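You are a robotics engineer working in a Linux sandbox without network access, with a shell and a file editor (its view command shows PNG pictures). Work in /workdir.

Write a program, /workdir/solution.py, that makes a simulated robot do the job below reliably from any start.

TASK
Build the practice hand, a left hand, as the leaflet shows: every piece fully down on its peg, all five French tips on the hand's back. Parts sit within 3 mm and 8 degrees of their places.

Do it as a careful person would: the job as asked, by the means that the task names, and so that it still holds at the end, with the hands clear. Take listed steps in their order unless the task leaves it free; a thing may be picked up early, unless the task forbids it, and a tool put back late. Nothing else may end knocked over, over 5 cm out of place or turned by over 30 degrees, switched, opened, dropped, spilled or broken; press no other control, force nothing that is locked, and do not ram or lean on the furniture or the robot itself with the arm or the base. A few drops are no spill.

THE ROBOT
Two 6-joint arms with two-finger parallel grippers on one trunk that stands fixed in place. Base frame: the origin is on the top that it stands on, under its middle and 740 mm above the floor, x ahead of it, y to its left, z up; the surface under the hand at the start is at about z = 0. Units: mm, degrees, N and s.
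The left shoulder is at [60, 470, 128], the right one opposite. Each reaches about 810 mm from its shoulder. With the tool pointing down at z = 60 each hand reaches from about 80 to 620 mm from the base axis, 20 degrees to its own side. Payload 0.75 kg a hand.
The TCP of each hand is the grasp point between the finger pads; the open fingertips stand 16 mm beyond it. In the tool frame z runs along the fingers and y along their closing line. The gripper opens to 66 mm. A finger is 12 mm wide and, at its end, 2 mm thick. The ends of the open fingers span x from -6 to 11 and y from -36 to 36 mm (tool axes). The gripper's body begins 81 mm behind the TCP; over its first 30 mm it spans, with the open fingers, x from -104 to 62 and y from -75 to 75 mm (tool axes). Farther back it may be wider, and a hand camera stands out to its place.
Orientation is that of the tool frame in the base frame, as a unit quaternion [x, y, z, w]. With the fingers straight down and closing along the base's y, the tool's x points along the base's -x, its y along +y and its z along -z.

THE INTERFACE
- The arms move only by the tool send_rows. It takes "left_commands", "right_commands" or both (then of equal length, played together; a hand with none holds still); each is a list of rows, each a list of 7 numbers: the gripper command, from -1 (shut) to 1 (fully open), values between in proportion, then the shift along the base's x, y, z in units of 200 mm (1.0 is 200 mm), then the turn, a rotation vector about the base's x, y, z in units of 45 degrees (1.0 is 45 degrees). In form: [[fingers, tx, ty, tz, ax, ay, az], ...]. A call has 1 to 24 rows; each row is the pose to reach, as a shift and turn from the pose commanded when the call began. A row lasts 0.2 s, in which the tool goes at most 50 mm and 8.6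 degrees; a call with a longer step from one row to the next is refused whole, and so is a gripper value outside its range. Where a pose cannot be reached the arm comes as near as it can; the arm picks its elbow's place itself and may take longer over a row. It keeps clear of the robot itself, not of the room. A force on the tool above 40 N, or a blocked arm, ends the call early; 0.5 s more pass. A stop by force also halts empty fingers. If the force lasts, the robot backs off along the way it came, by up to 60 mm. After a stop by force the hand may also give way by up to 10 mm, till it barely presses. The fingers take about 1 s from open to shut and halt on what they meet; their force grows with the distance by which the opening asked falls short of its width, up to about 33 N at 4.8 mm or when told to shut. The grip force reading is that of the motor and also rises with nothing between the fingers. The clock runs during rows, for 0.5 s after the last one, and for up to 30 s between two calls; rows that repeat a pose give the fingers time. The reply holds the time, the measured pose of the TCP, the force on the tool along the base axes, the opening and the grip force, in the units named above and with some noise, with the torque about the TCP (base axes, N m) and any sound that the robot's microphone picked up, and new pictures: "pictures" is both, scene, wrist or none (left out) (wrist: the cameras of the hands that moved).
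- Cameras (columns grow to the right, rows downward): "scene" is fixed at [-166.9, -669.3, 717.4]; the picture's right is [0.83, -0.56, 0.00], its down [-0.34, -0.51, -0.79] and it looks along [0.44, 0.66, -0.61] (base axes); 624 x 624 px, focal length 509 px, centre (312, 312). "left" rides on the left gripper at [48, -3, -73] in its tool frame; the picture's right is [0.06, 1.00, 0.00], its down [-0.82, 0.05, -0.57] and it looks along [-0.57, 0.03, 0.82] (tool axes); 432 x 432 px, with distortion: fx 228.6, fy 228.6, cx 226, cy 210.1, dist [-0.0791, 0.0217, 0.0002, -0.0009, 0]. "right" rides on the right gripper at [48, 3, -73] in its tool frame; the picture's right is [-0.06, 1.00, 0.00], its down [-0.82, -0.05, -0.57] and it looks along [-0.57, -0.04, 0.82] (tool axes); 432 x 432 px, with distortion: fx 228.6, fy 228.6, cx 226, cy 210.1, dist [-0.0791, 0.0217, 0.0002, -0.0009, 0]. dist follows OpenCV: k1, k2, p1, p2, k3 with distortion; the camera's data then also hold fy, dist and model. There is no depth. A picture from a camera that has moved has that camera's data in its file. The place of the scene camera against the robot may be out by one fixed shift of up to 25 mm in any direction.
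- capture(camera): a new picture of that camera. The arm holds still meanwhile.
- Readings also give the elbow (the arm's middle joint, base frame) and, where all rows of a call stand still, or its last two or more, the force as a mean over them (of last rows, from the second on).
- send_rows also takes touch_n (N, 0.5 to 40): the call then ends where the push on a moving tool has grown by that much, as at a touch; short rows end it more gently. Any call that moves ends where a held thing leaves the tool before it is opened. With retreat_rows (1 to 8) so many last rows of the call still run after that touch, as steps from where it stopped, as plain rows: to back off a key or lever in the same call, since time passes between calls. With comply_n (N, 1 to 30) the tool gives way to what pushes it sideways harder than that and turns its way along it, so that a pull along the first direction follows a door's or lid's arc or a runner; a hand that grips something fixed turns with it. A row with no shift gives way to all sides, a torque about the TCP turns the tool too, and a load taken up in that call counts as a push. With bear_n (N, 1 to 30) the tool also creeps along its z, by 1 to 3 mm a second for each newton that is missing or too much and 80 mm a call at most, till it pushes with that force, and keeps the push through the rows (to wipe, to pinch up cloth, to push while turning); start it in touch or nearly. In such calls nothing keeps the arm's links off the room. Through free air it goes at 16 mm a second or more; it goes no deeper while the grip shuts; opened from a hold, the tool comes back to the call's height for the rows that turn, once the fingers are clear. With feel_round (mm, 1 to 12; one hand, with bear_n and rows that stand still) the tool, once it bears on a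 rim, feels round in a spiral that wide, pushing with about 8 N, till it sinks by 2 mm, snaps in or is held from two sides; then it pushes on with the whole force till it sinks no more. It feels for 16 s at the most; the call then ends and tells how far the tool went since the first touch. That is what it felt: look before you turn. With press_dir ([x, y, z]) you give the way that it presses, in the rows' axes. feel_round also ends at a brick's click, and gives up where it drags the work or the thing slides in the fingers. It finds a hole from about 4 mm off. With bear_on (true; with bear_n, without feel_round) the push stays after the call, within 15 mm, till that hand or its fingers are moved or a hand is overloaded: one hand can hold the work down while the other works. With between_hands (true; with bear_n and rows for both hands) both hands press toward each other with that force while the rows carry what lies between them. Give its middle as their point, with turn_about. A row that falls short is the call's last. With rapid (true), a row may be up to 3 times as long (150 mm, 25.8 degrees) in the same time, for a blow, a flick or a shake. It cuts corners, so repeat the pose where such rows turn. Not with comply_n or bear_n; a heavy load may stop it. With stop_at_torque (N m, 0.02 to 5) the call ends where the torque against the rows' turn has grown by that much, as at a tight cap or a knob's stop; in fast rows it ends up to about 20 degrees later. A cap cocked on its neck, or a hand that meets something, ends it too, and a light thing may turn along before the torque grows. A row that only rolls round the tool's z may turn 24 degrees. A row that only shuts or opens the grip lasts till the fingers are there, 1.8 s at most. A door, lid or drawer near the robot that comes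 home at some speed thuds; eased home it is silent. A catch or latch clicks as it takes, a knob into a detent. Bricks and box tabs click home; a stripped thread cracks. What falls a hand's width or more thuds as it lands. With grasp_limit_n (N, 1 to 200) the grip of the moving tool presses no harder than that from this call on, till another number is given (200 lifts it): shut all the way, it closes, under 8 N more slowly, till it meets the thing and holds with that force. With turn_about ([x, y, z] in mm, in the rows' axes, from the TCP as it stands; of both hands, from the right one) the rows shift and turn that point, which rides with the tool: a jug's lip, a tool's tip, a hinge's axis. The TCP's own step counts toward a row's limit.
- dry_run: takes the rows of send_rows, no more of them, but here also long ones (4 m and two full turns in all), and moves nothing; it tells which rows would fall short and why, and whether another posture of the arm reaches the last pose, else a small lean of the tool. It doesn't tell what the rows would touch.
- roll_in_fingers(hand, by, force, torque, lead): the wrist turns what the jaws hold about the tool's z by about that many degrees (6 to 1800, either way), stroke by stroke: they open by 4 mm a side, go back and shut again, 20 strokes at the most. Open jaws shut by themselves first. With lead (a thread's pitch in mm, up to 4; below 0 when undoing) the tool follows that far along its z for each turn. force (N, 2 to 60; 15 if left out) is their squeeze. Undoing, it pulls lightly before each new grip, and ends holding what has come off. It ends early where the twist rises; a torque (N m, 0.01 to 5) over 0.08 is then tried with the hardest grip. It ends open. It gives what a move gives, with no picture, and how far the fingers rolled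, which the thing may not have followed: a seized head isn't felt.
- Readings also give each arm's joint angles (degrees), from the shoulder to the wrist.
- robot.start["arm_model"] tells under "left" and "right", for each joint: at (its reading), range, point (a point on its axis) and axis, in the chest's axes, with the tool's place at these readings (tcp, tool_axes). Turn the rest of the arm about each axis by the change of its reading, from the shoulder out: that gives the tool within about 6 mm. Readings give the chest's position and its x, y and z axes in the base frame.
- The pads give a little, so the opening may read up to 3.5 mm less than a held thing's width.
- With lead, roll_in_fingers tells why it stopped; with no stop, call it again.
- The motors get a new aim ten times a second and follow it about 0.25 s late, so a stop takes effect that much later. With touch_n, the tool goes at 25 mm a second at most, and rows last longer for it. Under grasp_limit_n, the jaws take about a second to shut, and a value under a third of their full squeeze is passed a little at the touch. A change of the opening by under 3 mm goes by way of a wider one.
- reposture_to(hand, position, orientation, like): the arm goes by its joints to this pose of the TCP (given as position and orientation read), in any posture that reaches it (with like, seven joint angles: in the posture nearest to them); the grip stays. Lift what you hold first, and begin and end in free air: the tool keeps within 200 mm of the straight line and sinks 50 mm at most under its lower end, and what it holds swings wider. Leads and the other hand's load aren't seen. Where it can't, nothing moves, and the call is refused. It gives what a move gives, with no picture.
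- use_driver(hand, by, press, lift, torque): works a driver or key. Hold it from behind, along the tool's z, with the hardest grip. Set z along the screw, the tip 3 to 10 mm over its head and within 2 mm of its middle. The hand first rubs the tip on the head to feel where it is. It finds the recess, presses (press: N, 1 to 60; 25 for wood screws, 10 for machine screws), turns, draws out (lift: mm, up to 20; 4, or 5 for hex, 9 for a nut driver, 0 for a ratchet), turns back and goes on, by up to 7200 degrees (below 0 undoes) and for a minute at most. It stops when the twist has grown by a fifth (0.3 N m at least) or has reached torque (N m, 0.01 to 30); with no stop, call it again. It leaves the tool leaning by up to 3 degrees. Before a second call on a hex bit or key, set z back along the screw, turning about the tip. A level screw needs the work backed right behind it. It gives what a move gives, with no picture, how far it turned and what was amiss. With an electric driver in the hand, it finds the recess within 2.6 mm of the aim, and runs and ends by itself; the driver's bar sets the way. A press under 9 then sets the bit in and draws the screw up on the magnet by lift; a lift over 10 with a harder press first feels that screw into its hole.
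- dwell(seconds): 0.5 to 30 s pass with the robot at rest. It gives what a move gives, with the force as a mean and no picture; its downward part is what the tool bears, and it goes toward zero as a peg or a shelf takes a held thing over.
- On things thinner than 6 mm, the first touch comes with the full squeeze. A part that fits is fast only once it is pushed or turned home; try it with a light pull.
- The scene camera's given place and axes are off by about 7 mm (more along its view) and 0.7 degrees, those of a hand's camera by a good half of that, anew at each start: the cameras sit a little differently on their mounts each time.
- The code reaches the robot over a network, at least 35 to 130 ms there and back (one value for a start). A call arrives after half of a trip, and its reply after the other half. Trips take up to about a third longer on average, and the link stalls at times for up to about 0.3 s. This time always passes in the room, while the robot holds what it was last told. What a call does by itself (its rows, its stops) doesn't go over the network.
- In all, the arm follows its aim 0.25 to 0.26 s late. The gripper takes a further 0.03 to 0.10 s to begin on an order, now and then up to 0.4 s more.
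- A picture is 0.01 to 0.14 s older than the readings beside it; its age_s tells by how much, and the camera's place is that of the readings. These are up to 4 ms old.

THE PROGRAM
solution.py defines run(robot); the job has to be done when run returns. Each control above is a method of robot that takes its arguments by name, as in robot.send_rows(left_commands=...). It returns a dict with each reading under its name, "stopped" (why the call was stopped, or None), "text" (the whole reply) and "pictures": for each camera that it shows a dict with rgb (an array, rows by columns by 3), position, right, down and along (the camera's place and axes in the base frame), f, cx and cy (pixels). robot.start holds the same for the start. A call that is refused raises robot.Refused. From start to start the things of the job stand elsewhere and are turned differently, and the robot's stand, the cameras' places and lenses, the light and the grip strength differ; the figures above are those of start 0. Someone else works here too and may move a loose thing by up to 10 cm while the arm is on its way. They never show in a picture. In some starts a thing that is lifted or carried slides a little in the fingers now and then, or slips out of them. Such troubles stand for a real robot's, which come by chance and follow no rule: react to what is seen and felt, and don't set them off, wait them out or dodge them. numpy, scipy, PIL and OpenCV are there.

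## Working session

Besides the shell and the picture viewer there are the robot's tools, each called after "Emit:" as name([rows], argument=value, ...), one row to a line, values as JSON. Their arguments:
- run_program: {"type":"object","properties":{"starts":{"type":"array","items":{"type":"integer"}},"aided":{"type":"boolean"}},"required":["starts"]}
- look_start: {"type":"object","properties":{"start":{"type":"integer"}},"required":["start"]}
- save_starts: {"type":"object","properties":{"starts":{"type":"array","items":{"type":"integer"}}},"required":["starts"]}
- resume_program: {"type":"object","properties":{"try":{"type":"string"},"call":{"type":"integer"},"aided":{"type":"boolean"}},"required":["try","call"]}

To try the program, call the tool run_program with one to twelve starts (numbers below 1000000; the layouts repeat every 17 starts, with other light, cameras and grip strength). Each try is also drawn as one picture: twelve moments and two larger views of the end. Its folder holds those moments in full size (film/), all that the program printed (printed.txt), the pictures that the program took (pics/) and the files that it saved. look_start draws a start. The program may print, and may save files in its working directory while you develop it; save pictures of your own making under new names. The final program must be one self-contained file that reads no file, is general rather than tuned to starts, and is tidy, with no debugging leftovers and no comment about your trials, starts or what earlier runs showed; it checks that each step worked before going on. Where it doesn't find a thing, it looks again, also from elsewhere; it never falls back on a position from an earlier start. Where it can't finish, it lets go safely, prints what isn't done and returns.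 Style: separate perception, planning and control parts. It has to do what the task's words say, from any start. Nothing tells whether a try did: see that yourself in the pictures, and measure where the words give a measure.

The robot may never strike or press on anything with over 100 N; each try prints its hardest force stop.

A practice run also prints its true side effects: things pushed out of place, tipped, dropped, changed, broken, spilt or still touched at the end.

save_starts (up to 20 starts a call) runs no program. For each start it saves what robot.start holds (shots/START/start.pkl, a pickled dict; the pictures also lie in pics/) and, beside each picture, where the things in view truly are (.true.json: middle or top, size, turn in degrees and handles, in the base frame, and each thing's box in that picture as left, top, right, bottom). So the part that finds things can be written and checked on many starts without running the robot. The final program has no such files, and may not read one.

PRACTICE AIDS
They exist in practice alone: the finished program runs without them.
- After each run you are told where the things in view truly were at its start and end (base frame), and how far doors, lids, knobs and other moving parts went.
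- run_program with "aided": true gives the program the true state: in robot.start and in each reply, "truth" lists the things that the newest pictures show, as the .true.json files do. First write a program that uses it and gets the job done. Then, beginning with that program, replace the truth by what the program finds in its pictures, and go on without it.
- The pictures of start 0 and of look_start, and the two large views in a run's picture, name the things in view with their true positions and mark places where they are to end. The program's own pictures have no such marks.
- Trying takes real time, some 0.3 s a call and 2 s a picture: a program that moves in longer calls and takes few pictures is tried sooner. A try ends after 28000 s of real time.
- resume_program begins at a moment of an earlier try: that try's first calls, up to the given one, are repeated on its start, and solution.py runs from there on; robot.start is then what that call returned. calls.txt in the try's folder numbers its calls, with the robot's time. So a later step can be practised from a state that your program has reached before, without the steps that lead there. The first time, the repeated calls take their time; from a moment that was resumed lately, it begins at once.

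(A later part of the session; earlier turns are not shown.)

```bash
cd /workdir; cat src/p_job.py
```

```text
# ========================================================================================= the job


class Seat:
    """The place of a piece on the one below it, which is given by its seat."""

    def __init__(self, name, kind, below, place, depth, rise=38.0):
        self.name, self.kind, self.below, self.place, self.depth, self.rise = name, kind, below, place, depth, rise
        self.piece, self.tries, self.sweeps = None, 0, 0

    @property
    def parent(self):
        return self.below.piece

    @property
    def pose(self):
        return (self.parent or self.below).pose @ self.place

    @property
    def ideal(self):
        """The pose that it would have if no peg had any play."""
        return self.below.ideal @ self.place if self.below else self.piece.pose

    def twist(self, pose):
        """The angle about the peg from the ideal pose, or from that turned round."""
        return wrap(yaw_of(inverse(self.ideal) @ pose), np.pi)

    def fill(self, piece):
        self.piece = piece
        if gap_between(self.place, piece.local)[1] > 90 * DEG:
            piece.turn_round()

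    def fault(self):
        """What is wrong here, if anything."""
        if self.piece is None:
            return "is not on"
        far, angle = gap_between(self.place, self.piece.local)
        return "does not sit right" if far > 3 or max(angle, abs(self.twist(self.piece.pose))) > 8 * DEG else None


def leaflet_seats(stand):
    """The seats in the leaflet's order."""
    base, fingers = Seat("base", "stand", None, None, 0), ("little", "ring", "middle", "index")
    base.piece = stand
    wrist = Seat("wrist piece", "wrist piece", base, shift(z=18), 18, 45)
    cuff = Seat("cuff", "cuff", base, shift(z=17.8), 0, 85)
    palm = Seat("palm", "palm", wrist, shift(z=44), 18, 45)
    thumb = Seat("thumb joint", "thumb joint", palm, THUMB_ROOT, 12)
    longs = [Seat(f"{name} finger's long joint", "long joint", palm, place, 11) for name, place in zip(fingers, KNUCKLES)]
    shorts = [Seat(f"{name} finger's short joint", "short joint", below, shift(z=36), 11) for name, below in zip(fingers, longs)]
    tips = [Seat(f"{name} fingertip", "fingertip", below, shift(z=21), 11) for name, below in zip(fingers, shorts)]
    return [wrist, cuff, palm, thumb, *longs, *shorts, Seat("thumb tip", "thumb tip", thumb, shift(z=28), 12), *tips]


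class Job:
    """Decides what to do next, and deals with what goes wrong."""
    TRIES_A_SEAT, SWEEPS_A_SEAT, SECONDS = 24, 3, 7000

    def __init__(self, robot):
        self.world = World(robot.start)
        self.workers = {hand: Worker(robot, self.world, hand) for hand in HANDS}
        self.scout = Scout(robot, self.world, self.workers)
        self.seats, self.astray, self.transfer, self.shaken = [], [], None, False

    def empty_seats(self):
        return [seat for seat in self.seats if seat.piece is None]

    def fresh_look(self, piece):
        """What stands in a loose piece's place, seen from close by; or None."""
        place, found = piece.middle, self.scout.inspect(piece)
        if found is None and len(self.world.loose()) < len(self.empty_seats()):
            self.astray.append(place)
        return found

    def find(self, seat):
        """A loose piece for this seat, freshly looked at; or None, after a step of the search for one."""
        loose, kind = self.world.loose(), seat.kind
        pieces = [piece for piece in loose if piece.kind == kind]
        spare = [piece for piece in loose if sum(other.kind == piece.kind for other in loose) >
                 sum(empty.kind == piece.kind for empty in self.empty_seats())]
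        doubtful = [piece for piece in spare if not piece.inspected]
        if self.astray:
            self.scout.search(self.astray.pop())
        elif pieces:
            found = self.fresh_look(min(pieces, key=lambda piece: (piece.failures // 2, not piece.under_way, not stands(piece.pose))))
            return found if found and found.kind == kind else None
        elif doubtful:
            self.fresh_look(min(doubtful, key=lambda piece: stands(piece.pose)))
        else:
            seat.sweeps += 1
            self.scout.search_everywhere()
        return None

    def move(self, piece, transfer, seat=None):
        """Carries out a transfer. If that fails, the hand is freed again."""
        log("MOVE", seat and seat.name, piece.kind, piece.middle.round(), stands(piece.pose), transfer.hand, f"{transfer.cost:.1f}", "seat" if transfer.end.seat else stands(transfer.end.pose))  #dbg
        worker, piece.under_way, self.transfer = self.scout.alone(transfer.hand), seat is not None, transfer
        station = transfer.start
        try:
            worker.take(piece, transfer)
            station = transfer.end
            if transfer.end.seat:
                Fitting(worker, self.workers[OTHER[worker.hand]], seat, transfer).carry_out()
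            else:
                worker.put_down(transfer)
        except Trouble as trouble:
            print(f"{seat.name if seat else piece.kind}: {trouble}")
            log("    TROUBLE", trouble, worker.tool.pose[:3, 3].round())  #dbg
            piece.failures += 1
            self.world.setbacks[transfer.hand].append(station.pose @ transfer.grasp.pose)
            at_seat = station.seat and np.linalg.norm((piece.pose - station.pose)[:3, 3]) < 50
            self.shaken = isinstance(trouble, Shaken) or at_seat and not worker.grips()
            self.free_hand(piece, isinstance(trouble, Lost))
        finally:
            if seat and piece.parent is seat.parent and piece in self.world.things:
                seat.fill(piece)

    def free_hand(self, piece, lost):
        """Puts down what the hand still grips, draws it back and notes where to look for a lost piece."""
        transfer, worker = self.transfer, self.workers[self.transfer.hand]
        worker.arm.fingers(worker.arm.asked)
        if worker.grips():
            worker.lift_off(transfer.end)
            with contextlib.suppress(Trouble):
                self.scout.alone(worker.hand)
            refuge = None if lost else Planner(self.world, piece).refuge(worker.hand, transfer.grasp.slipped(piece))
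            for way, sure in ((refuge, True), (refuge, False), (transfer.undone(), False)):
                if way and worker.grips():
                    with contextlib.suppress(Trouble):
                        worker.put_down(way, sure)
        if lost or worker.held:
            self.astray.append(piece.middle)
            self.world.remove(piece)
        if worker.arm.asked == 0 or Space(self.world, worker.hand).room(worker.arm.joints, worker.arm.opening) < 15:
            worker.arm.fingers(max(worker.arm.asked, transfer.openings[0]))
            with contextlib.suppress(Trouble):
                worker.back_off()

    def set_aside(self, piece):
        """Moves a loose piece to a free spot, if it can."""
        piece = self.fresh_look(piece)
        transfer = piece and Planner(self.world, piece).aside(self.empty_seats())
        if transfer:
            self.move(piece, transfer)

    def shove(self, piece):
        """Pushes a piece toward the open table, if it can."""
        transfer = Planner(self.world, piece).shove()
        if transfer:
            log("SHOVE", piece.kind, piece.middle.round(), transfer.hand, (transfer.end.pose - piece.pose)[:2, 3].round(), f"{transfer.cost:.1f}")  #dbg
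            self.scout.alone(transfer.hand).shove(transfer)
            piece.put(None, blend(piece.pose, transfer.end.pose, 0.7), spread(5, 0, 0, 10))

    def hemmed_in(self):
        """A loose piece that the growing hand would put out of reach; or None."""
        for piece in self.world.loose():
            seats = self.empty_seats()
            last = max([0] + [n for n, seat in enumerate(seats) if seat.kind == piece.kind])
            if last and piece.failures < 3 and np.linalg.norm((piece.pose - self.world.stand.pose)[:2, 3]) < 200:
                if not Planner(self.world, piece, seats[:last]).can_take() and Planner(self.world, piece).can_take():
                    return piece
        return None

    def advance(self, seat):
        """Brings a piece onto the seat, or a step nearer to it."""
        piece = self.hemmed_in()
        if piece:
            piece.failures += 1
            return self.set_aside(piece)
        piece = self.find(seat)
        transfer = piece and Planner(self.world, piece).to_seat(seat)
        if transfer:
            self.move(piece, transfer, seat)
        elif piece:
            log("NOPLAN", piece.kind, piece.middle.round())  #dbg
            piece.failures += 2
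            near = [other for other in self.world.loose() if other is not piece and np.linalg.norm(other.middle - piece.middle) < 110]
            if near and piece.failures < 5:
                self.set_aside(min(near, key=lambda other: np.linalg.norm(other.middle - piece.middle)))
            else:
                self.shove(piece)
        return None

    def review(self):
        """Looks over the hand, and brings the seats in line with what is seen on them."""
        world, views = self.world, self.scout.look_at_hand(self.world.stand)
        world.stand.loosen(spread(3, 0, 0, 4) * self.shaken)
        world.rattle(0.6)
        world.check(views, COARSE if self.shaken else MEDIUM)
        self.shaken = False
        for seat in self.empty_seats():
            if seat.parent and seat.tries:
                seat.piece = sits_on(world, views, seat)
        world.check(views, FINE)
        filled = [seat for seat in self.seats if seat.piece]
        keep(views)  #dbg
        log("REVIEW", len(views), *[f"{agreement(views, seat.piece):.2f}" for seat in filled])  #dbg
        log("TWIST", *[f"{seat.twist(seat.piece.pose) / DEG:.0f}" for seat in filled])  #dbg
        for seat in reversed(filled) if len(views) > 1 else ():
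            if agreement(views, seat.piece) < 0.25 and not any(thing.parent is seat.piece for thing in world.things):
                self.astray.append(seat.piece.middle)
                world.remove(seat.piece)
                seat.piece = None

    def next_seat(self):
        """The first empty seat that is not given up; or None."""
        return next((seat for seat in self.empty_seats()
                     if seat.parent and seat.tries < self.TRIES_A_SEAT and seat.sweeps < self.SWEEPS_A_SEAT), None)

    def build(self):
        self.scout.survey()
        self.seats = leaflet_seats(self.world.stand)
        while self.next_seat() and max(worker.arm.reply["clock"] for worker in self.workers.values()) < self.SECONDS:
            seat = self.next_seat()
            seat.tries += 1
            try:
                self.advance(seat)
                if self.shaken or not self.next_seat():
                    self.review()
            except Trouble as trouble:
                print(f"{seat.name}: {trouble}")
                log("    TROUBLE2", trouble)  #dbg
                self.world.forget_views()

    def finish(self):
        """Leaves both hands open and clear, and says what is not done."""
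        for worker in self.workers.values():
            if worker.held:
                self.free_hand(worker.held, False)
            with contextlib.suppress(Trouble):
                worker.go(worker.home, OPEN)
        faults = [f"the {seat.name} {seat.fault()}" for seat in self.seats if seat.fault()]
        print("The practice hand is built." if self.seats and not faults else "Not done: " + ("; ".join(faults) or "the whole hand"))


def run(robot):
    job = Job(robot)
    try:
        job.build()
    except (Trouble, np.linalg.LinAlgError, ValueError) as trouble:
        print(f"Giving up: {trouble}")
    job.finish()
```

```bash
cd /workdir; cat src/a_geometry.py src/b_models.py src/c_tracing.py
```

```text
"""Builds the practice hand: wrist, cuff, palm, finger joints and tips, each pushed down on its peg.

Parts of this file: geometry, models, perception, planning, control, the job.
Lengths are in mm and angles in radians, unless a name says otherwise. A pose is a 4 x 4 matrix.
"""
import contextlib
import copy
import functools
import itertools

import cv2
import numpy as np
from scipy.spatial import ConvexHull
from scipy.spatial.distance import cdist
from scipy.spatial.transform import Rotation

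# ======================================================================================== geometry

DEG = np.pi / 180
HANDS = ("left", "right")
SIDE = {"left": -1, "right": 1}
OTHER = {"left": "right", "right": "left"}
VERBOSE = [1]  #dbg
log = lambda *a, level=1: print(*a) if level <= VERBOSE[0] else None  #dbg
keep = lambda *a: None  #dbg
tw = lambda t: ' '.join('%.1f' % v for v in t / [1, 1, 1, DEG, DEG, DEG])  #dbg


def shift(x=0.0, y=0.0, z=0.0):
    pose = np.eye(4)
    pose[:3, 3] = x, y, z
    return pose


def turn(axis, angle):
    pose = np.eye(4)
    i, j = (axis + 1) % 3, (axis + 2) % 3
    pose[i, i] = pose[j, j] = np.cos(angle)
    pose[j, i] = np.sin(angle)
    pose[i, j] = -pose[j, i]
    return pose


def make_pose(rotation, position):
    pose = np.eye(4)
    pose[:3, :3], pose[:3, 3] = rotation, position
    return pose


def inverse(pose):
    return make_pose(pose[:3, :3].T, -pose[:3, :3].T @ pose[:3, 3])


def carry(pose, points):
    return np.asarray(points, float) @ pose[:3, :3].T + pose[:3, 3]


def nudge(twist):
    """The pose of a small shift and rotation vector."""
    return make_pose(cv2.Rodrigues(np.array(twist[3:], float))[0], twist[:3])


def twist_of(pose):
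    return np.r_[pose[:3, 3], Rotation.from_matrix(pose[:3, :3]).as_rotvec()]


def adjoint(pose):
    """Takes a twist in the pose's own axes to the outer frame."""
    rotation, (x, y, z) = pose[:3, :3], pose[:3, 3]
    matrix = np.zeros((6, 6))
    matrix[:3, :3] = matrix[3:, 3:] = rotation
    matrix[:3, 3:] = np.array([[0, -z, y], [z, 0, -x], [-y, x, 0]]) @ rotation
    return matrix


def gap_between(a, b):
    """Distance and angle between two poses."""
    twist = twist_of(inverse(a) @ b)
    return np.linalg.norm(twist[:3]), np.linalg.norm(twist[3:])


def blend(a, b, share):
    twist = twist_of(inverse(a) @ b)
    return a @ nudge(twist * share)


def unit(vector):
    return np.asarray(vector, float) / max(np.linalg.norm(vector), 1e-9)


def wrap(angle, period=2 * np.pi):
    return (angle + period / 2) % period - period / 2


def yaw_of(pose):
    return np.arctan2(pose[1, 0], pose[0, 0])


def lean_of(pose):
    return np.arccos(np.clip(pose[2, 2], -1, 1))


SHOULDER = {hand: np.array([60.0, -470.0 * SIDE[hand], 128.0]) for hand in HANDS}
UPPER_ARM, FOREARM, HAND_LENGTH = (59.55, 0.0, 300.0), 300.0, 199.7
JOINT_AXES = (2, 1, 1, 2, 1, 2)


def joint_frames(hand, joints):
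    """The frame behind each joint, and that of the tool."""
    links = (SHOULDER[hand], (0, 0, 0), UPPER_ARM, (0, 0, FOREARM), (0, 0, 0), (0, 0, 0))
    pose, frames = np.eye(4), []
    for link, axis, angle in zip(links, JOINT_AXES, joints):
        pose = pose @ shift(*link) @ turn(axis, angle * (SIDE[hand] if axis == 2 else 1))
        frames.append(pose)
    return frames + [pose @ shift(z=HAND_LENGTH)]


def tool_pose(hand, joints):
    return joint_frames(hand, joints)[-1]


def joint_twists(hand, frames):
    """Column by column, the twist (base frame) that each joint gives."""
    columns = []
    for frame, axis in zip(frames, JOINT_AXES):
        direction = frame[:3, axis] * (SIDE[hand] if axis == 2 else 1)
        x, y, z = frame[:3, 3]
        a, b, c = direction
        columns.append((y * c - z * b, z * a - x * c, x * b - y * a, a, b, c))
    return np.array(columns).T


def joints_for(hand, poses):
    """Joint angles (elbow up, wrist bent down) that give one or many tool poses; nan out of reach."""
    x, y, z = np.moveaxis(poses[..., :3, 3] - poses[..., :3, 2] * HAND_LENGTH - SHOULDER[hand], -1, 0)
    upper, crook = np.hypot(UPPER_ARM[0], UPPER_ARM[2]), np.arctan2(UPPER_ARM[0], UPPER_ARM[2])
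    cosine = (x * x + y * y + z * z - upper ** 2 - FOREARM ** 2) / (2 * upper * FOREARM)
    bend, swing = np.arccos(np.where(abs(cosine) > 1, np.nan, cosine)), np.arctan2(y, x)
    raised = np.arctan2(np.hypot(x, y), z) - np.arctan2(FOREARM * np.sin(bend), upper + FOREARM * np.cos(bend))
    cs, ss, cp, sp = np.cos(swing), np.sin(swing), np.cos(raised + bend), np.sin(raised + bend)
    rest = np.einsum("ij...,...jk->ik...", [[cs * cp, ss * cp, -sp], [-ss, cs, 0 * cs], [cs * sp, ss * sp, cp]],
                     poses[..., :3, :3])
    side = SIDE[hand]
    return np.stack([side * swing, raised - crook, bend + crook, side * np.arctan2(rest[1, 2], rest[0, 2]),
                     np.arccos(np.clip(rest[2, 2], -1, 1)), side * np.arctan2(rest[2, 1], -rest[2, 0])], -1)
# ========================================================================================== models
# Every thing is a list of convex solids. A piece's origin is the middle of its socket's mouth,
# z runs up the hand, x toward the thumb, and the back of the hand faces -y.

SKIN, WHITE, PINK, GOLD, DARK, TEAL, GREY, JAW = range(8)
BOARD_SIZE, BOARD_TOP = (309.0, 659.5), 6.0
STUDS = [(x, y, 8, 3) for x in (100, 15.5, -69) for y in (118, 174, 230, 286)]
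STUDS += [(-80, -141, 9, 4), (-80, -221, 9, 4), (106, -196, 12, 7), (28, -150, 12, 7)]
FINGER_PEG, THUMB_PEG, WRIST_PEG = (8.35, 5.65, 11.0), (11.2, 7.25, 12.0), (22.1, 12.05, 18.0)
KNUCKLES = [shift(x, 0, z) @ turn(1, splay * DEG)
            for x, z, splay in ((-34.7, 74, -10.2), (-12.1, 84, -3), (10.5, 88, 1.6), (33, 83, 7.2))]
THUMB_ROOT = shift(54, 0, 44) @ turn(1, 27.8 * DEG)


class Solid:
    """A convex solid of one stuff."""

    def __init__(self, points, stuff=GREY, traced=True):
        self.points, self.stuff, self.traced = np.array(points, float), stuff, traced
        self.planes = np.unique(ConvexHull(self.points).equations.round(4), axis=0).astype(np.float32)
        self.middle = (self.points.min(0) + self.points.max(0)) / 2
        self.radius = np.linalg.norm(self.points - self.middle, axis=1).max()

    def entry(self, eye, rays):
        """How far along each ray it is entered; inf where the ray misses."""
        slope = self.planes[:, :3] @ rays.T.astype(np.float32)
        height = (self.planes[:, :3] @ eye.astype(np.float32) + self.planes[:, 3])[:, None]
        with np.errstate(divide="ignore", invalid="ignore"):
            reach = -height / slope
        near = np.where(slope < 0, reach, 0).max(0)
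        far = np.where(slope >= 0, reach, np.inf).min(0)
        return np.where(near < far, near, np.inf)

    def distance(self, points):
        """A lower bound of each point's distance; below zero inside."""
        return (np.float32(points) @ self.planes[:, :3].T + self.planes[:, 3]).max(1)


def oval(a, b, z, x=0.0, y=0.0, power=2.28, count=28):
    angles = np.arange(count) * 2 * np.pi / count
    ring = np.c_[np.cos(angles), np.sin(angles)]
    return np.c_[np.sign(ring) * abs(ring) ** (2 / power) * (a, b) + (x, y), np.full(count, z)]


def loft(rings, **style):
    return np.vstack([oval(*ring, **style) for ring in rings])


def box(xs, ys, zs):
    return np.array(list(itertools.product(xs, ys, zs)), float)


def peg(size, seat):
    width, depth, height = size
    rings = [box((inset - width / 2, width / 2 - inset), (inset - depth / 2, depth / 2 - inset), (z,))
             for inset, z in ((0, -0.5), (0, height - 2.5), (1.25, height))]
    return Solid(carry(seat, np.vstack(rings)), WHITE)


def joint_solids(rings, height, peg_size):
    return [Solid(loft(rings[:3]), SKIN), Solid(loft(rings[2:]), SKIN), peg(peg_size, shift(z=height))]


def tip_solids(rings, nail, curve):
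    def patch(rows, across):
        return [(u * half, curve * (u * half) ** 2 - back + thick, z)
                for half, back, z in rows for u in across for thick in (0, 0.8)]
    return [Solid(loft(rings), SKIN), Solid(patch(nail[:3], (-1, -0.5, 0, 0.5, 1)), PINK),
            Solid(patch(nail[2:], (-1, -0.5, 0)), WHITE), Solid(patch(nail[2:], (0, 0.5, 1)), WHITE)]


def palm_solids():
    rings = ((21.9, 17.1, 0), (31.5, 16.6, 18), (40.8, 14.9, 45), (42, 13.1, 62), (39.7, 10.7, 71), (26.7, 4.9, 77, 6.3))
    solids = [Solid(loft(rings, power=2.98, count=36), SKIN)]
    for seat in KNUCKLES:
        knuckle = loft(((9.2, 8.8, -0.2), (10.1, 11.3, -7.2), (10.2, 12.8, -17.2)))
        solids += [Solid(carry(seat, knuckle), SKIN), peg(FINGER_PEG, seat)]
    ball = loft(((11.2, 10.4, -0.3), (14.8, 14.5, -20.3), (11.8, 13.6, -35.3), (4.6, 5.2, -45.3)))
    return solids + [Solid(carry(THUMB_ROOT, ball), SKIN), peg(THUMB_PEG, THUMB_ROOT)]


def cuff_solids(count=24):
    rings = np.array([oval(33.7 - wall, 26.55 - wall, z, power=2, count=count) for wall in (0, 3) for z in (0, 12)])
    return [Solid(rings[:, [n, (n + 1) % count]].reshape(-1, 3), GOLD) for n in range(count)]


def board_solids():
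    xs, ys = np.linspace(-0.5, 0.5, 5) * BOARD_SIZE[0], np.linspace(-0.5, 0.5, 9) * BOARD_SIZE[1]
    return [Solid(box(xs[i:i + 2], ys[j:j + 2], (0, BOARD_TOP)), TEAL, i in (0, 3) or j in (0, 7))
            for i in range(4) for j in range(8)]


SHAPES = {
    "board": board_solids(),
    "stand": [Solid(loft(((61.8, 61.8, 0), (61.8, 61.8, 11.3), (50, 50, 15), (30, 30, 17.8)), power=2, count=48), DARK),
              peg(WRIST_PEG, shift(z=18))],
    "wrist piece": joint_solids(((28, 20.8, 0), (27, 20, 10.9), (26.5, 19.8, 26.1), (24.8, 17.3, 43.5)), 44, WRIST_PEG),
    "cuff": cuff_solids(),
    "palm": palm_solids(),
    "thumb joint": joint_solids(((11.5, 10.4, 0), (11.2, 10.3, 6.9), (10.95, 10.2, 16.5), (11.1, 9.85, 27.5)), 28, THUMB_PEG),
    "long joint": joint_solids(((9.35, 8.9, 0), (9.1, 8.7, 8.9), (9.05, 8.75, 21.4), (8.95, 8.55, 35.7)), 36, FINGER_PEG),
    "short joint": joint_solids(((8.7, 8.3, 0), (8.8, 8.35, 5.2), (8.6, 8.25, 12.5), (8.3, 7.8, 20.8)), 21, FINGER_PEG),
    "fingertip": tip_solids(
        ((8.1, 7.7, 0), (8.45, 7.55, 8.6), (8.1, 7.1, 15.3), (7.05, 5.9, 20.2, 0, -0.15), (5.45, 4.6, 23.2, 0, -0.25),
         (1.1, 1.2, 24.7, 0, -0.3)),
        ((3, 8, 8.3), (6.6, 8.6, 14.4), (6.9, 8.55, 23.6), (6, 8.1, 27.3), (2.6, 8.2, 31)), 0.075),
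    "thumb tip": tip_solids(
        ((10.75, 9.75, 0), (11.3, 9.65, 10.2), (10.7, 8.9, 18), (9.1, 6.9, 23.8), (7, 5.35, 27.3), (1, 1, 29)),
        ((4.1, 10.1, 10.1), (8.5, 10.4, 15.6), (8.7, 10.5, 27.3), (7.5, 10.1, 31.5), (3.2, 10.1, 35.5)), 0.05),
}

NEEDED = {"wrist piece": 1, "cuff": 1, "palm": 1, "thumb joint": 1, "long joint": 4, "short joint": 4, "thumb tip": 1,
          "fingertip": 4}
EITHER_WAY = ("wrist piece", "cuff", "thumb joint", "long joint", "short joint")
BIG = ("wrist piece", "cuff", "palm")
SHEET = turn(1, 30 * DEG)
LEAFLET = Solid(carry(SHEET, box((0, 8), (-216, 216), (0, 304))))
LEAFLET_BLOTS = ((159.5, 189.5, 36, 13), (-19, 24.5, 30, 11), (-131.5, 63.5, 45, 45))
MAST = [Solid(loft(((44, 44, 0), (44, 44, 45)), power=2, count=12)),
        Solid(loft(((24, 24, 45), (24, 24, 100, -5)), power=2, count=12)),
        Solid(loft(((24, 24, 100, -5), (24, 24, 470, -170)), power=2, count=12))]


def thinned(points, spacing):
    return points[np.unique(np.round(points / spacing), axis=0, return_index=True)[1]]


def skin_points(solids, spacing):
    """Points all over the solids."""
    points = []
    for solid in solids:
        for a, b, c in solid.points[ConvexHull(solid.points).simplices]:
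            count = int(max(np.linalg.norm(a - b), np.linalg.norm(a - c), np.linalg.norm(b - c)) / spacing) + 1
            points += [(a * i + b * j + c * (count - i - j)) / count for i in range(count + 1) for j in range(count + 1 - i)]
    return thinned(np.array(points), spacing)


CLOUDS = {kind: skin_points(solids, {"stand": 14, "palm": 7, "wrist piece": 8}.get(kind, 5))
          for kind, solids in SHAPES.items() if kind != "board"}
CORNERS = {kind: np.vstack([solid.points for solid in solids]) for kind, solids in SHAPES.items()}
HULLS = {kind: Solid(thinned(cloud, 7)) for kind, cloud in CLOUDS.items()}
MIDDLES = {kind: cloud.mean(0) for kind, cloud in CLOUDS.items()}
CORES = {kind: np.vstack([0.65 * thinned(solid.points, 6) + 0.35 * solid.middle
                          for solid in SHAPES[kind] if solid.stuff in (SKIN, GOLD)]) for kind in NEEDED}


def floor_under(board, points, rim=0.0):
    """The height of the board or the table at these points."""
    return BOARD_TOP * (abs(carry(inverse(board), points)[..., :2]) < np.array(BOARD_SIZE) / 2 + rim).all(-1)


def stands(pose):
    return lean_of(pose) < 30 * DEG


OPEN = 66.0
PAD = np.array([3.6, 0, 16.8])
JAW_RINGS = ((-1.3, 8.6, 0.05, 1.7, 16.8), (-19.6, 19.1, 5.15, 24.6, -35))


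def jaw_solids(side):
    """The wedge of one finger and the carriage behind it, from the plane in which the tips meet."""
    wedge = np.vstack([box((x0, x1), (side * y0, side * y1), (z,)) for x0, x1, y0, y1, z in JAW_RINGS])
    root = np.vstack([box((-21, 21), (side * 4.5, side * 48), (-38,)), box((-31, 25), (side * 6.5, side * 48), (-75,))])
    return [Solid(wedge, JAW), Solid(root, JAW, False)]


JAWS = {side: jaw_solids(side) for side in (-1, 1)}


# ============================================================================ perception: pictures


def soft(value, level, width):
    return 1 / (1 + np.exp(np.clip((level - value) / width, -30, 30)))


def likeness(rgb):
    """For each colour, how much it looks like each stuff (last axis)."""
    r, g, b = rgb[..., 0], rgb[..., 1], rgb[..., 2]
    red, yellow, light = (r - g) / (r + g + 20), (g - b) / (g + b + 20), (r + g + b) / 3
    warm, teal = soft(red + yellow, 0.15, 0.02), soft(-red, 0.09, 0.02)
    gold = soft(yellow - 1.6 * red, 0.08, 0.025) * warm
    pink = soft(0.35 * red - yellow, 0.0, 0.012) * soft(red, 0.09, 0.015)
    plain, bright = (1 - warm) * (1 - teal) * (1 - pink), soft(light, 55, 6)
    return np.stack([warm * (1 - gold) * (1 - pink) * soft(r, 38, 4), plain * bright, pink, gold * soft(r, 38, 4),
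                     plain * soft(-light, -105, 10), teal, plain * bright, soft(-np.maximum(r, g), -48, 5)], -1)


def white_balance(images):
    """The gains that make the table and the walls grey."""
    colours = np.vstack([image[::3, ::3].reshape(-1, 3) for image in images]).astype(float)
    colours = colours[(colours.min(1) > 95) & (colours.max(1) < 245)]
    casts, cast = np.log(colours[:, [0, 2]] / colours[:, 1:2]), np.array([0.02, -0.05])
    for radius in (0.3, 0.15, 0.06, 0.04):
        near = casts[np.linalg.norm(casts - cast, axis=1) < radius]
        cast = np.median(near, 0) if len(near) else cast
    return np.exp(-np.float32([cast[0], 0, cast[1]]))


def edge_channels():
    """For an edge from one stuff to another: the mix of red, green and blue that falls there, and by how much."""
    table = np.zeros((8, 8, 4), np.float32)
    for stuffs, others, mix, step in (
            ((SKIN,), (WHITE, TEAL, GREY, DARK), (1, 0, -1), 45),
            ((GOLD,), (WHITE, TEAL, GREY, DARK), (0.5, 0.5, -1), 45),
            ((GOLD,), (SKIN,), (-0.5, 1.5, -1), 40),
            ((SKIN,), (PINK,), (-0.3, 1.3, -1), 18),
            ((PINK,), (WHITE, TEAL, GREY), (1, -1, 0), 30),
            ((WHITE,), (TEAL, DARK), (1, 0, 0), 60),
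            ((TEAL,), (DARK,), (-1, 0.5, 0.5), 22),
            ((GREY,), (TEAL, DARK), (1, 0, 0), 70)):
        for a, b in itertools.product(stuffs, others):
            table[a, b], table[b, a] = (*mix, step), (*np.negative(mix), step)
    table[JAW, [SKIN, WHITE, TEAL, GREY]] = (0, -0.5, -0.5, 40)
    return table


CHANNELS = edge_channels()


class Picture:
    """An image with its lens. Places in it are given as xy: x / z and y / z in the camera's axes."""

    def __init__(self, shot, balance):
        self.image, self.balance = cv2.GaussianBlur(np.ascontiguousarray(shot["rgb"]), (0, 0), 0.5), balance
        self.focal = np.array([shot["f"], shot.get("fy", shot["f"])])
        self.centre = np.array([shot["cx"], shot["cy"]])
        self.dist = np.array(shot.get("dist", np.zeros(5)), float)
        self.size, self.pixel = len(self.image), 1 / shot["f"]

    def pixels(self, xy):
        k1, k2, p1, p2, k3 = self.dist
        x, y = xy[..., 0], xy[..., 1]
        r2 = x * x + y * y
        gain = 1 + r2 * (k1 + r2 * (k2 + r2 * k3))
        bent = np.stack([x * gain + 2 * p1 * x * y + p2 * (r2 + 2 * x * x),
                         y * gain + p1 * (r2 + 2 * y * y) + 2 * p2 * x * y], -1)
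        return bent * self.focal + self.centre

    def shows(self, xy, margin=4):
        uv = self.pixels(xy)
        return (abs(xy).max(-1) < 1.2) & (uv.min(-1) > margin) & (uv.max(-1) < self.size - 1 - margin)

    def colours(self, xy):
        """The colours at a two-dimensional array of places."""
        uv = self.pixels(xy).astype(np.float32)
        return cv2.remap(self.image, uv[..., 0], uv[..., 1], cv2.INTER_LINEAR, borderMode=cv2.BORDER_REPLICATE) * self.balance


def first_hits(placed, rays):
    """Depth and stuff of what each ray meets first, of solids with their poses in the camera's axes."""
    depth, stuff = np.full(len(rays), np.inf), np.full(len(rays), GREY)
    ways = rays / np.linalg.norm(rays, axis=1, keepdims=True)
    for solid, pose in placed:
        middle = pose[:3, :3] @ solid.middle + pose[:3, 3]
        room = middle @ middle - solid.radius ** 2
        near = np.flatnonzero(ways @ middle > np.sqrt(room)) if room > 0 else np.arange(len(rays))
        if len(near):
            entry = solid.entry(-pose[:3, :3].T @ pose[:3, 3], rays[near] @ pose[:3, :3])
            first = entry < depth[near]
            depth[near[first]], stuff[near[first]] = entry[first], solid.stuff
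    return depth, stuff


def outline(solid, pose, step):
    """Points along a solid's outline (camera's axes) with the outward normal in the picture."""
    seen = carry(pose, solid.points)
    if seen[:, 2].min() < 12:
        return np.zeros((0, 5))
    xy = seen[:, :2] / seen[:, 2:]
    if (xy.min(0) > 1.1).any() or (xy.max(0) < -1.1).any():
        return np.zeros((0, 5))
    ring = cv2.convexHull(np.float32(xy * 100), returnPoints=False)[:, 0]
    after = np.r_[ring[1:], ring[0]]
    sides = xy[after] - xy[ring]
    lengths = np.hypot(sides[:, 0], sides[:, 1]) + 1e-12
    ends = np.cumsum(lengths)
    count = int(min(max(ends[-1] / step, 10), 140))
    along = (np.arange(count) + 0.5) * ends[-1] / count
    k = np.searchsorted(ends, along)
    a, b, share = seen[ring[k]], seen[after[k]], 1 - (ends[k] - along) / lengths[k]
    share = share * a[:, 2] / (share * a[:, 2] + (1 - share) * b[:, 2])
    return np.column_stack([a + share[:, None] * (b - a), sides[k, 1] / lengths[k], -sides[k, 0] / lengths[k]])


def find_edges(picture, xy, normals, inner, outer, reach):
    """How many pixels along each normal the picture shows an edge between these stuffs, and how clearly."""
    steps = np.arange(-int(2 * reach) - 6, int(2 * reach) + 7) * 0.5
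    strips = picture.colours(xy[:, None] + normals[:, None] * (steps * picture.pixel)[:, None])
    channel = CHANNELS[inner, outer]
    level = np.einsum("nkc,nc->nk", strips, channel[:, :3]) / channel[:, 3:]
    fall = level[:, 4:-8] - level[:, 8:-4]
    shade = np.clip(np.maximum(strips[:, 2:-10], strips[:, 10:-2]).max(2) / 130, 0.35, 1)
    like = likeness(strips)
    own = np.take_along_axis(like, inner[:, None, None], 2)[..., 0]
    other = np.take_along_axis(like, outer[:, None, None], 2)[..., 0]
    against_anything = (np.isin(inner, (SKIN, GOLD, JAW)) & (outer != PINK))[:, None]
    other = np.where(against_anything, 1 - own, other + 0.5 * (1 - own) * (inner == WHITE)[:, None] * like[..., TEAL])
    fits = np.maximum(own[:, 1:-11], own[:, 3:-9]) * np.maximum(other[:, 9:-3], other[:, 11:-1])
    peak = np.zeros(fall.shape, bool)
    peak[:, 1:-1] = (fall[:, 1:-1] >= fall[:, :-2]) & (fall[:, 1:-1] > fall[:, 2:])
    quality, at = np.clip(fall / shade / 0.45, 0, 1) * fits * peak, steps[6:-6]
    best = np.clip(np.argmax(quality * np.exp(-0.7 * (at / reach) ** 2), 1), 1, len(at) - 2)
    rows = np.arange(len(xy))
    a, b, c = fall[rows, best - 1], fall[rows, best], fall[rows, best + 1]
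    return at[best] + 0.5 * np.clip(0.5 * (a - c) / np.minimum(a - 2 * b + c, -1e-6), -1, 1), quality[rows, best]


class Edges:
    """The visible outline of one thing in one picture, and where the picture has it."""

    def __init__(self, rows, offsets, quality, pixel):
        self.points, self.normals, self.stuffs = rows[:, :3], rows[:, 3:5], rows[:, 6]
        self.offsets, self.quality, self.pixel = offsets, quality, pixel

    def hits(self, slack=1.0):
        """For each point, how well it lies on an edge of the picture."""
        return np.minimum(self.quality / 0.4, 1) * np.exp(-0.5 * (self.offsets / slack) ** 2)

    def equations(self, slack):
        """Normal equations for the thing's twist in the camera's axes."""
        depth = self.points[:, 2:]
        across = np.c_[self.normals, -(self.normals * self.points[:, :2] / depth).sum(1)] / depth / self.pixel
        slopes = np.c_[across, np.cross(self.points, across)]
        weights = (self.quality > 0.2) * self.quality / (1 + (self.offsets / slack) ** 2) / (0.3 + slack) ** 2
        return slopes.T @ (slopes * weights[:, None]), slopes.T @ (self.offsets * weights)


def trace(picture, things, wanted, reach):
    """Edges for the wanted keys of things, a dict of (solids, pose in the camera's axes)."""
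    step = max(2.5, reach / 4) * picture.pixel
    rows = [np.c_[ring, np.tile((n, solid.stuff), (len(ring), 1))]
            for n, key in enumerate(wanted) for solid in things[key][0] if solid.traced
            for ring in [outline(solid, things[key][1], step)] if len(ring)]
    rows = np.vstack(rows + [np.zeros((0, 7))])
    rows = rows[picture.shows(rows[:, :2] / rows[:, 2:3])]
    xy, normals, count = rows[:, :2] / rows[:, 2:3], rows[:, 3:5], len(rows)
    aside = 1.5 * picture.pixel * normals
    depth, stuff = first_hits([(solid, pose) for solids, pose in things.values() for solid in solids],
                              np.c_[np.vstack([xy, xy - aside, xy + aside]), np.ones(3 * count)])
    inner, outer = rows[:, 6].astype(int), stuff[2 * count:]
    keep = (depth[:count] > rows[:, 2] - 1) & (depth[2 * count:] > rows[:, 2] - 6)
    keep &= (stuff[count:2 * count] == inner) & (CHANNELS[inner, outer, 3] > 0)
    if not keep.any():
        return {}
    rows = rows[keep]
    offsets, quality = find_edges(picture, xy[keep], normals[keep], inner[keep], outer[keep], reach)
    return {key: Edges(rows[own], offsets[own], quality[own], picture.pixel)
            for n, key in enumerate(wanted) for own in [rows[:, 5] == n] if own.sum() >= 6}
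```

```bash
cd /workdir; cat src/d_belief.py src/e_world.py; cat dev/ed.py
```

```text
# ============================================================================== perception: belief
# One Gaussian covers the errors of the arms' readings, the cameras' mounts and the poses of all things.


def spread(across, up, lean, spin):
    """Standard deviations of a twist, from mm and degrees."""
    return np.array([across, across, up, lean * DEG, lean * DEG, spin * DEG])


class Belief:
    SLOTS = 96

    def __init__(self):
        self.mean, self.cov = np.zeros(6 * self.SLOTS), np.zeros((6 * self.SLOTS, 6 * self.SLOTS))
        self.free = [slice(6 * n, 6 * n + 6) for n in reversed(range(self.SLOTS))]

    def claim(self, deviations):
        slot = self.free.pop()
        self.reset(slot, np.diag(np.square(deviations)))
        return slot

    def reset(self, slot, cov=0.0):
        self.mean[slot] = self.cov[slot] = self.cov[:, slot] = 0
        self.cov[slot, slot] = cov

    def release(self, slot):
        self.reset(slot)
        self.free.append(slot)

    def follow(self, slot, share, deviations):
        """A new slot that keeps a share of what is known of another."""
        new = self.free.pop()
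        self.mean[new] = share * self.mean[slot]
        self.cov[new] = share * self.cov[slot]
        self.cov[:, new] = share * self.cov[:, slot]
        self.cov[new, new] += (1 - share ** 2) * np.diag(np.square(deviations))
        return new

    def settle(self, measure, stages):
        """Takes in a measurement, which gives normal equations at the present mean for each stage."""
        live = np.flatnonzero(np.diag(self.cov))
        pairs = np.ix_(live, live)
        start, prior = self.mean[live], self.cov[pairs]
        for stage in stages:
            weight, pull = measure(stage)
            system = np.eye(len(live)) + prior @ weight[pairs]
            self.mean[live] = start + np.linalg.solve(system, prior @ (pull[live] + weight[pairs] @ (self.mean[live] - start)))
        after = np.linalg.solve(system, prior)
        self.cov[pairs] = (after + after.T) / 2


class Frame:
    """An uncertain pose, fixed to the room, to another frame or to an arm's tool."""

    def __init__(self, belief, parent, pose, deviations):
        self.belief, self.parent, self.anchor, self.slot = belief, parent, pose, belief.claim(deviations)

    def locate(self, stances=None):
        """The pose in the room, and its twist for each unknown."""
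        outer, slopes = self.parent.locate(stances) if self.parent else (np.eye(4), np.zeros((6, len(self.belief.mean))))
        anchor = outer @ self.anchor
        pose = anchor @ nudge(self.belief.mean[self.slot])
        slopes[:, self.slot] += adjoint(make_pose(anchor[:3, :3], pose[:3, 3]))
        return pose, slopes

    @property
    def pose(self):
        return self.locate()[0]

    @property
    def local(self):
        return self.anchor @ nudge(self.belief.mean[self.slot])

    def put(self, parent, pose, deviations, axes=np.eye(4)):
        """Forgets what was known. The deviations hold about axes given in the frame's own."""
        self.parent, self.anchor = parent, pose
        self.belief.reset(self.slot)
        self.loosen(deviations, axes)

    def loosen(self, deviations, axes=np.eye(4)):
        root = adjoint(axes) * deviations
        self.belief.cov[self.slot, self.slot] += root @ root.T

    def scale(self, factors):
        belief, factors = self.belief, np.broadcast_to(factors, 6)
        belief.mean[self.slot] *= factors
        belief.cov[self.slot] *= factors[:, None]
        belief.cov[:, self.slot] *= factors

    def rattle(self, play, share):
        """Lets the pose change by a share of its play about the anchor."""
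        self.scale(np.sqrt(1 - share ** 2))
        self.loosen(share * play)

    def turn_round(self):
        """Gives the same pose axes that are turned by half a turn about z."""
        self.anchor = self.anchor @ turn(2, np.pi)
        self.scale((-1, -1, 1, -1, -1, 1))


class Stance:
    """An arm's readings at one moment, with the part of their error that changes from place to place."""

    def __init__(self, joints, opening, slot):
        self.joints, self.opening, self.slot = joints, opening, slot


class Tool:
    """Where an arm's tool truly is, given the readings of its motors."""
    MASSES = ((1, (30, 0, 170), 1.0), (2, (0, 0, 130), 0.7), (5, (0, 0, 90), 0.9))
    GIVE = np.array([0, 0, 0.07, 0.2, 0.03, 0]) * DEG
    USUAL_TORQUE = np.array([0, 6.0, 3.4, 0, 0, 0])
    WOBBLE = spread(0.5, 0.5, 0.15, 0.2)

    def __init__(self, belief, hand, joints, opening):
        self.belief, self.hand = belief, hand
        self.offsets = belief.claim(np.array([2, 2, 2, 2.5, 2.5, 2.5]) * DEG)
        self.give = belief.claim(np.array([0, 0.02, 0.05, 0.12, 0.1, 0]) * DEG)
        self.foot = Frame(belief, None, shift(*SHOULDER[hand]), spread(5, 3, 0.4, 0))
        self.stance = Stance(joints, opening, belief.claim(self.WOBBLE))

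    def moved(self, joints, opening):
        """Starts a new stance and returns the old one."""
        old = self.stance
        share = 0.995 * np.exp(-(np.linalg.norm(joints - old.joints) / (22 * DEG)) ** 1.5)
        self.stance = Stance(joints, opening, self.belief.follow(old.slot, share, self.WOBBLE))
        return old

    def torques(self, joints):
        frames = joint_frames(self.hand, joints)
        twists, torques = joint_twists(self.hand, frames), -self.USUAL_TORQUE
        for link, middle, mass in self.MASSES:
            x, y, _ = carry(frames[link], middle)
            torques[:link + 1] -= (twists[2] + twists[3] * y - twists[4] * x)[:link + 1] * mass * 9.81e-3
        return torques

    def bent(self, joints):
        mean = self.belief.mean
        return joints + mean[self.offsets] + (self.GIVE + mean[self.give]) * self.torques(joints)

    def root(self):
        return self.foot.local @ shift(*-SHOULDER[self.hand])

    def locate(self, stances=None):
        stance = stances[self.hand] if stances else self.stance
        frames, root, slopes = joint_frames(self.hand, self.bent(stance.joints)), self.root(), self.foot.locate()[1]
        slopes[:, self.offsets] = adjoint(root) @ joint_twists(self.hand, frames)
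        slopes[:, self.give] = slopes[:, self.offsets] * self.torques(stance.joints)
        slopes[:, stance.slot] = adjoint(root @ frames[-1])
        return root @ frames[-1] @ nudge(self.belief.mean[stance.slot]), slopes

    @property
    def pose(self):
        return self.locate()[0]

    def pose_at(self, joints):
        return self.root() @ tool_pose(self.hand, self.bent(joints))

    def rough_readings(self, poses):
        """The readings for many poses at once, leaving out how the links give."""
        return joints_for(self.hand, inverse(self.root()) @ poses) - self.belief.mean[self.offsets]

    def readings_for(self, pose, nearby=False):
        """The readings at which the tool has this pose. Nearby, the present local error holds too."""
        rough = self.rough_readings(pose @ inverse(nudge(self.belief.mean[self.stance.slot])) if nearby else pose)
        return 2 * rough + self.belief.mean[self.offsets] - self.bent(rough)


class Thing(Frame):
    inspected, under_way, failures = False, False, 0

    def __init__(self, belief, kind, parent, pose, deviations):
        super().__init__(belief, parent, pose, deviations)
        self.kind, self.solids = kind, SHAPES[kind]

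    @property
    def middle(self):
        return carry(self.pose, MIDDLES[self.kind])


class View:
    """A picture, the camera that took it and the stances of both arms at that time."""

    def __init__(self, picture, camera, stances):
        self.picture, self.camera, self.stances, self.edges = picture, camera, stances, {}

    @property
    def pose(self):
        return self.camera.locate(self.stances)[0]


def blurred(weight, pull, pose, size, slack):
    """Weakens normal equations by what a model and a picture cannot tell about a thing at this pose."""
    middle = pose[:3, 3]
    far = np.linalg.norm(middle)
    floor = np.diag(spread(0.0006 * far, 0.0006 * far, 8 / size, 8 / size) ** 2)
    floor[:3, :3] += np.outer(middle, middle) * (0.0006 * far / size) ** 2
    lever = adjoint(shift(*middle))
    system = np.eye(6) + weight @ lever @ floor @ lever.T * (slack / 0.5) ** 2
    return np.linalg.solve(system, weight), np.linalg.solve(system, pull)


def shot_pose(shot):
    return make_pose(Rotation.from_matrix(np.c_[shot["right"], shot["down"], shot["along"]]).as_matrix(), shot["position"])


def read_pose(reply, hand):
    return make_pose(Rotation.from_quat(reply[hand + "_orientation"]).as_matrix(), reply[hand + "_position"])


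def read_joints(reply, hand):
    return np.delete(reply[hand + "_joint angles"], 2) * DEG


COARSE = ((40, 16), (30, 10), (20, 6), (12, 3), (7, 1.5), (4, 0.8), (3, 0.5))
MEDIUM = ((12, 5), (8, 2.5), (5, 1.2), (3, 0.6), (2, 0.5))
FINE = ((5, 2), (3, 1), (2, 0.5), (2, 0.5))
FINGER_PLAY = spread(0.3, 0.25, 0.7, 2.5)
PLAYS = {"wrist piece": spread(0.3, 0.15, 0.25, 1.3), "palm": spread(0.3, 0.15, 0.25, 1.3), "cuff": spread(1.5, 0.4, 1, 3)}


class World:
    """What is believed of the robot and of the things, and how pictures correct it."""

    def __init__(self, start):
        self.belief = Belief()
        self.tools = {hand: Tool(self.belief, hand, read_joints(start, hand), start[hand + "_gripper_width"]) for hand in HANDS}
        self.cameras = {"scene": Frame(self.belief, None, shot_pose(start["pictures"]["scene"]), spread(17, 20, 0.7, 0.7))}
        for hand in HANDS:
            mount = inverse(read_pose(start, hand)) @ shot_pose(start["pictures"][hand])
            self.cameras[hand] = Frame(self.belief, self.tools[hand], mount, spread(4, 5, 0.35, 0.35))
        self.balance = {name: white_balance([shot["rgb"]]) for name, shot in start["pictures"].items()}
        self.things, self.views, self.old_stances = [], [], []
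        self.setbacks = {hand: [] for hand in HANDS}
        self.board = self.stand = self.leaflet = None
        self.clutter = np.zeros((0, 4))

    def add(self, kind, parent, pose, deviations):
        self.things.append(Thing(self.belief, kind, parent, pose, deviations))
        return self.things[-1]

    def remove(self, thing):
        self.things.remove(thing)
        self.belief.release(thing.slot)

    def loose(self):
        return [thing for thing in self.things if thing.kind in NEEDED and not thing.parent]

    def rattle(self, share):
        """Allows for the stand sliding, and the pieces on it moving by a share of their play."""
        self.stand.loosen(share * spread(0.3, 0, 0, 0.5))
        for thing in self.things:
            if thing.kind in NEEDED and isinstance(thing.parent, Thing):
                thing.rattle(PLAYS.get(thing.kind, FINGER_PLAY), share)

    def open_table(self, points):
        """Whether points lie on the table, and not under the leaflet, on an arm's foot or on a cloth."""
        x, y, _ = np.moveaxis(carry(inverse(self.leaflet), points), -1, 0)
        free = (abs(x + 183) < 340) & (abs(points[..., 1]) < 530) & ~((x > 0) & (abs(y) < 220))
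        for a, b, _, radius in [(*SHOULDER[hand], 105) for hand in HANDS] + list(self.clutter):
            free &= np.hypot(points[..., 0] - a, points[..., 1] - b) > radius
        return free

    def note(self, hand, joints, opening):
        """Takes in an arm's newest readings."""
        tool = self.tools[hand]
        self.old_stances.append(tool.moved(joints, opening))
        used = [stance for view in self.views for stance in view.stances.values()]
        for stance in [stance for stance in self.old_stances if stance not in used]:
            self.old_stances.remove(stance)
            self.belief.release(stance.slot)

    def view(self, name, shot):
        """Keeps a new picture until forget_views."""
        stances = {hand: tool.stance for hand, tool in self.tools.items()}
        self.views.append(View(Picture(shot, self.balance[name]), self.cameras[name], stances))
        return self.views[-1]

    def forget_views(self):
        self.views = []

    def arrange(self, view):
        """Things and jaws in a view: solids and pose in the camera's axes, and that pose's twist for each unknown."""
        camera, camera_slopes = view.camera.locate(view.stances)
        back = inverse(camera)
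        located = {thing: (thing.solids, *thing.locate(view.stances)) for thing in self.things}
        for hand, tool in self.tools.items():
            pose, slopes = tool.locate(view.stances)
            for side, solids in JAWS.items():
                located[hand, side] = solids, pose @ shift(y=side * view.stances[hand].opening / 2), slopes
        into_camera = adjoint(back)
        return ({key: (solids, back @ pose) for key, (solids, pose, _) in located.items()},
                {key: into_camera @ (slopes - camera_slopes) for key, (_, _, slopes) in located.items()})

    def check(self, views, stages):
        """Fits all things and jaws to the views."""
        self.fit(views, [*self.things, *itertools.product(HANDS, JAWS)], stages)

    def fit(self, views, wanted, stages):
        """Corrects the belief till the outlines of the wanted things lie on the edges in the views."""
        def measure(stage):
            reach, slack = stage
            count = len(self.belief.mean)
            left, right, pull = [np.zeros((1, count))], [np.zeros((1, count))], np.zeros(count)
            for view in views:
                scene, slopes = self.arrange(view)
                view.edges = trace(view.picture, scene, wanted, reach)
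                for key, edges in view.edges.items():
                    middle = edges.points.mean(0)
                    size = max(np.linalg.norm(edges.points - middle, axis=1).mean(), 5)
                    weight, push = blurred(*edges.equations(slack), shift(*middle), size, slack)
                    trust = soft(edges.hits(2 * slack).mean(), 0.3, 0.06)
                    left.append(slopes[key])
                    right.append(trust * weight @ slopes[key])
                    pull += trust * push @ slopes[key]
            return np.vstack(left).T @ np.vstack(right), pull
        self.belief.settle(measure, stages)


def sub(path,a,b,n=1):
    path='/workdir/src/'+path
    s=open(path).read(); assert a in s,(path,a); open(path,'w').write(s.replace(a,b,n))
```

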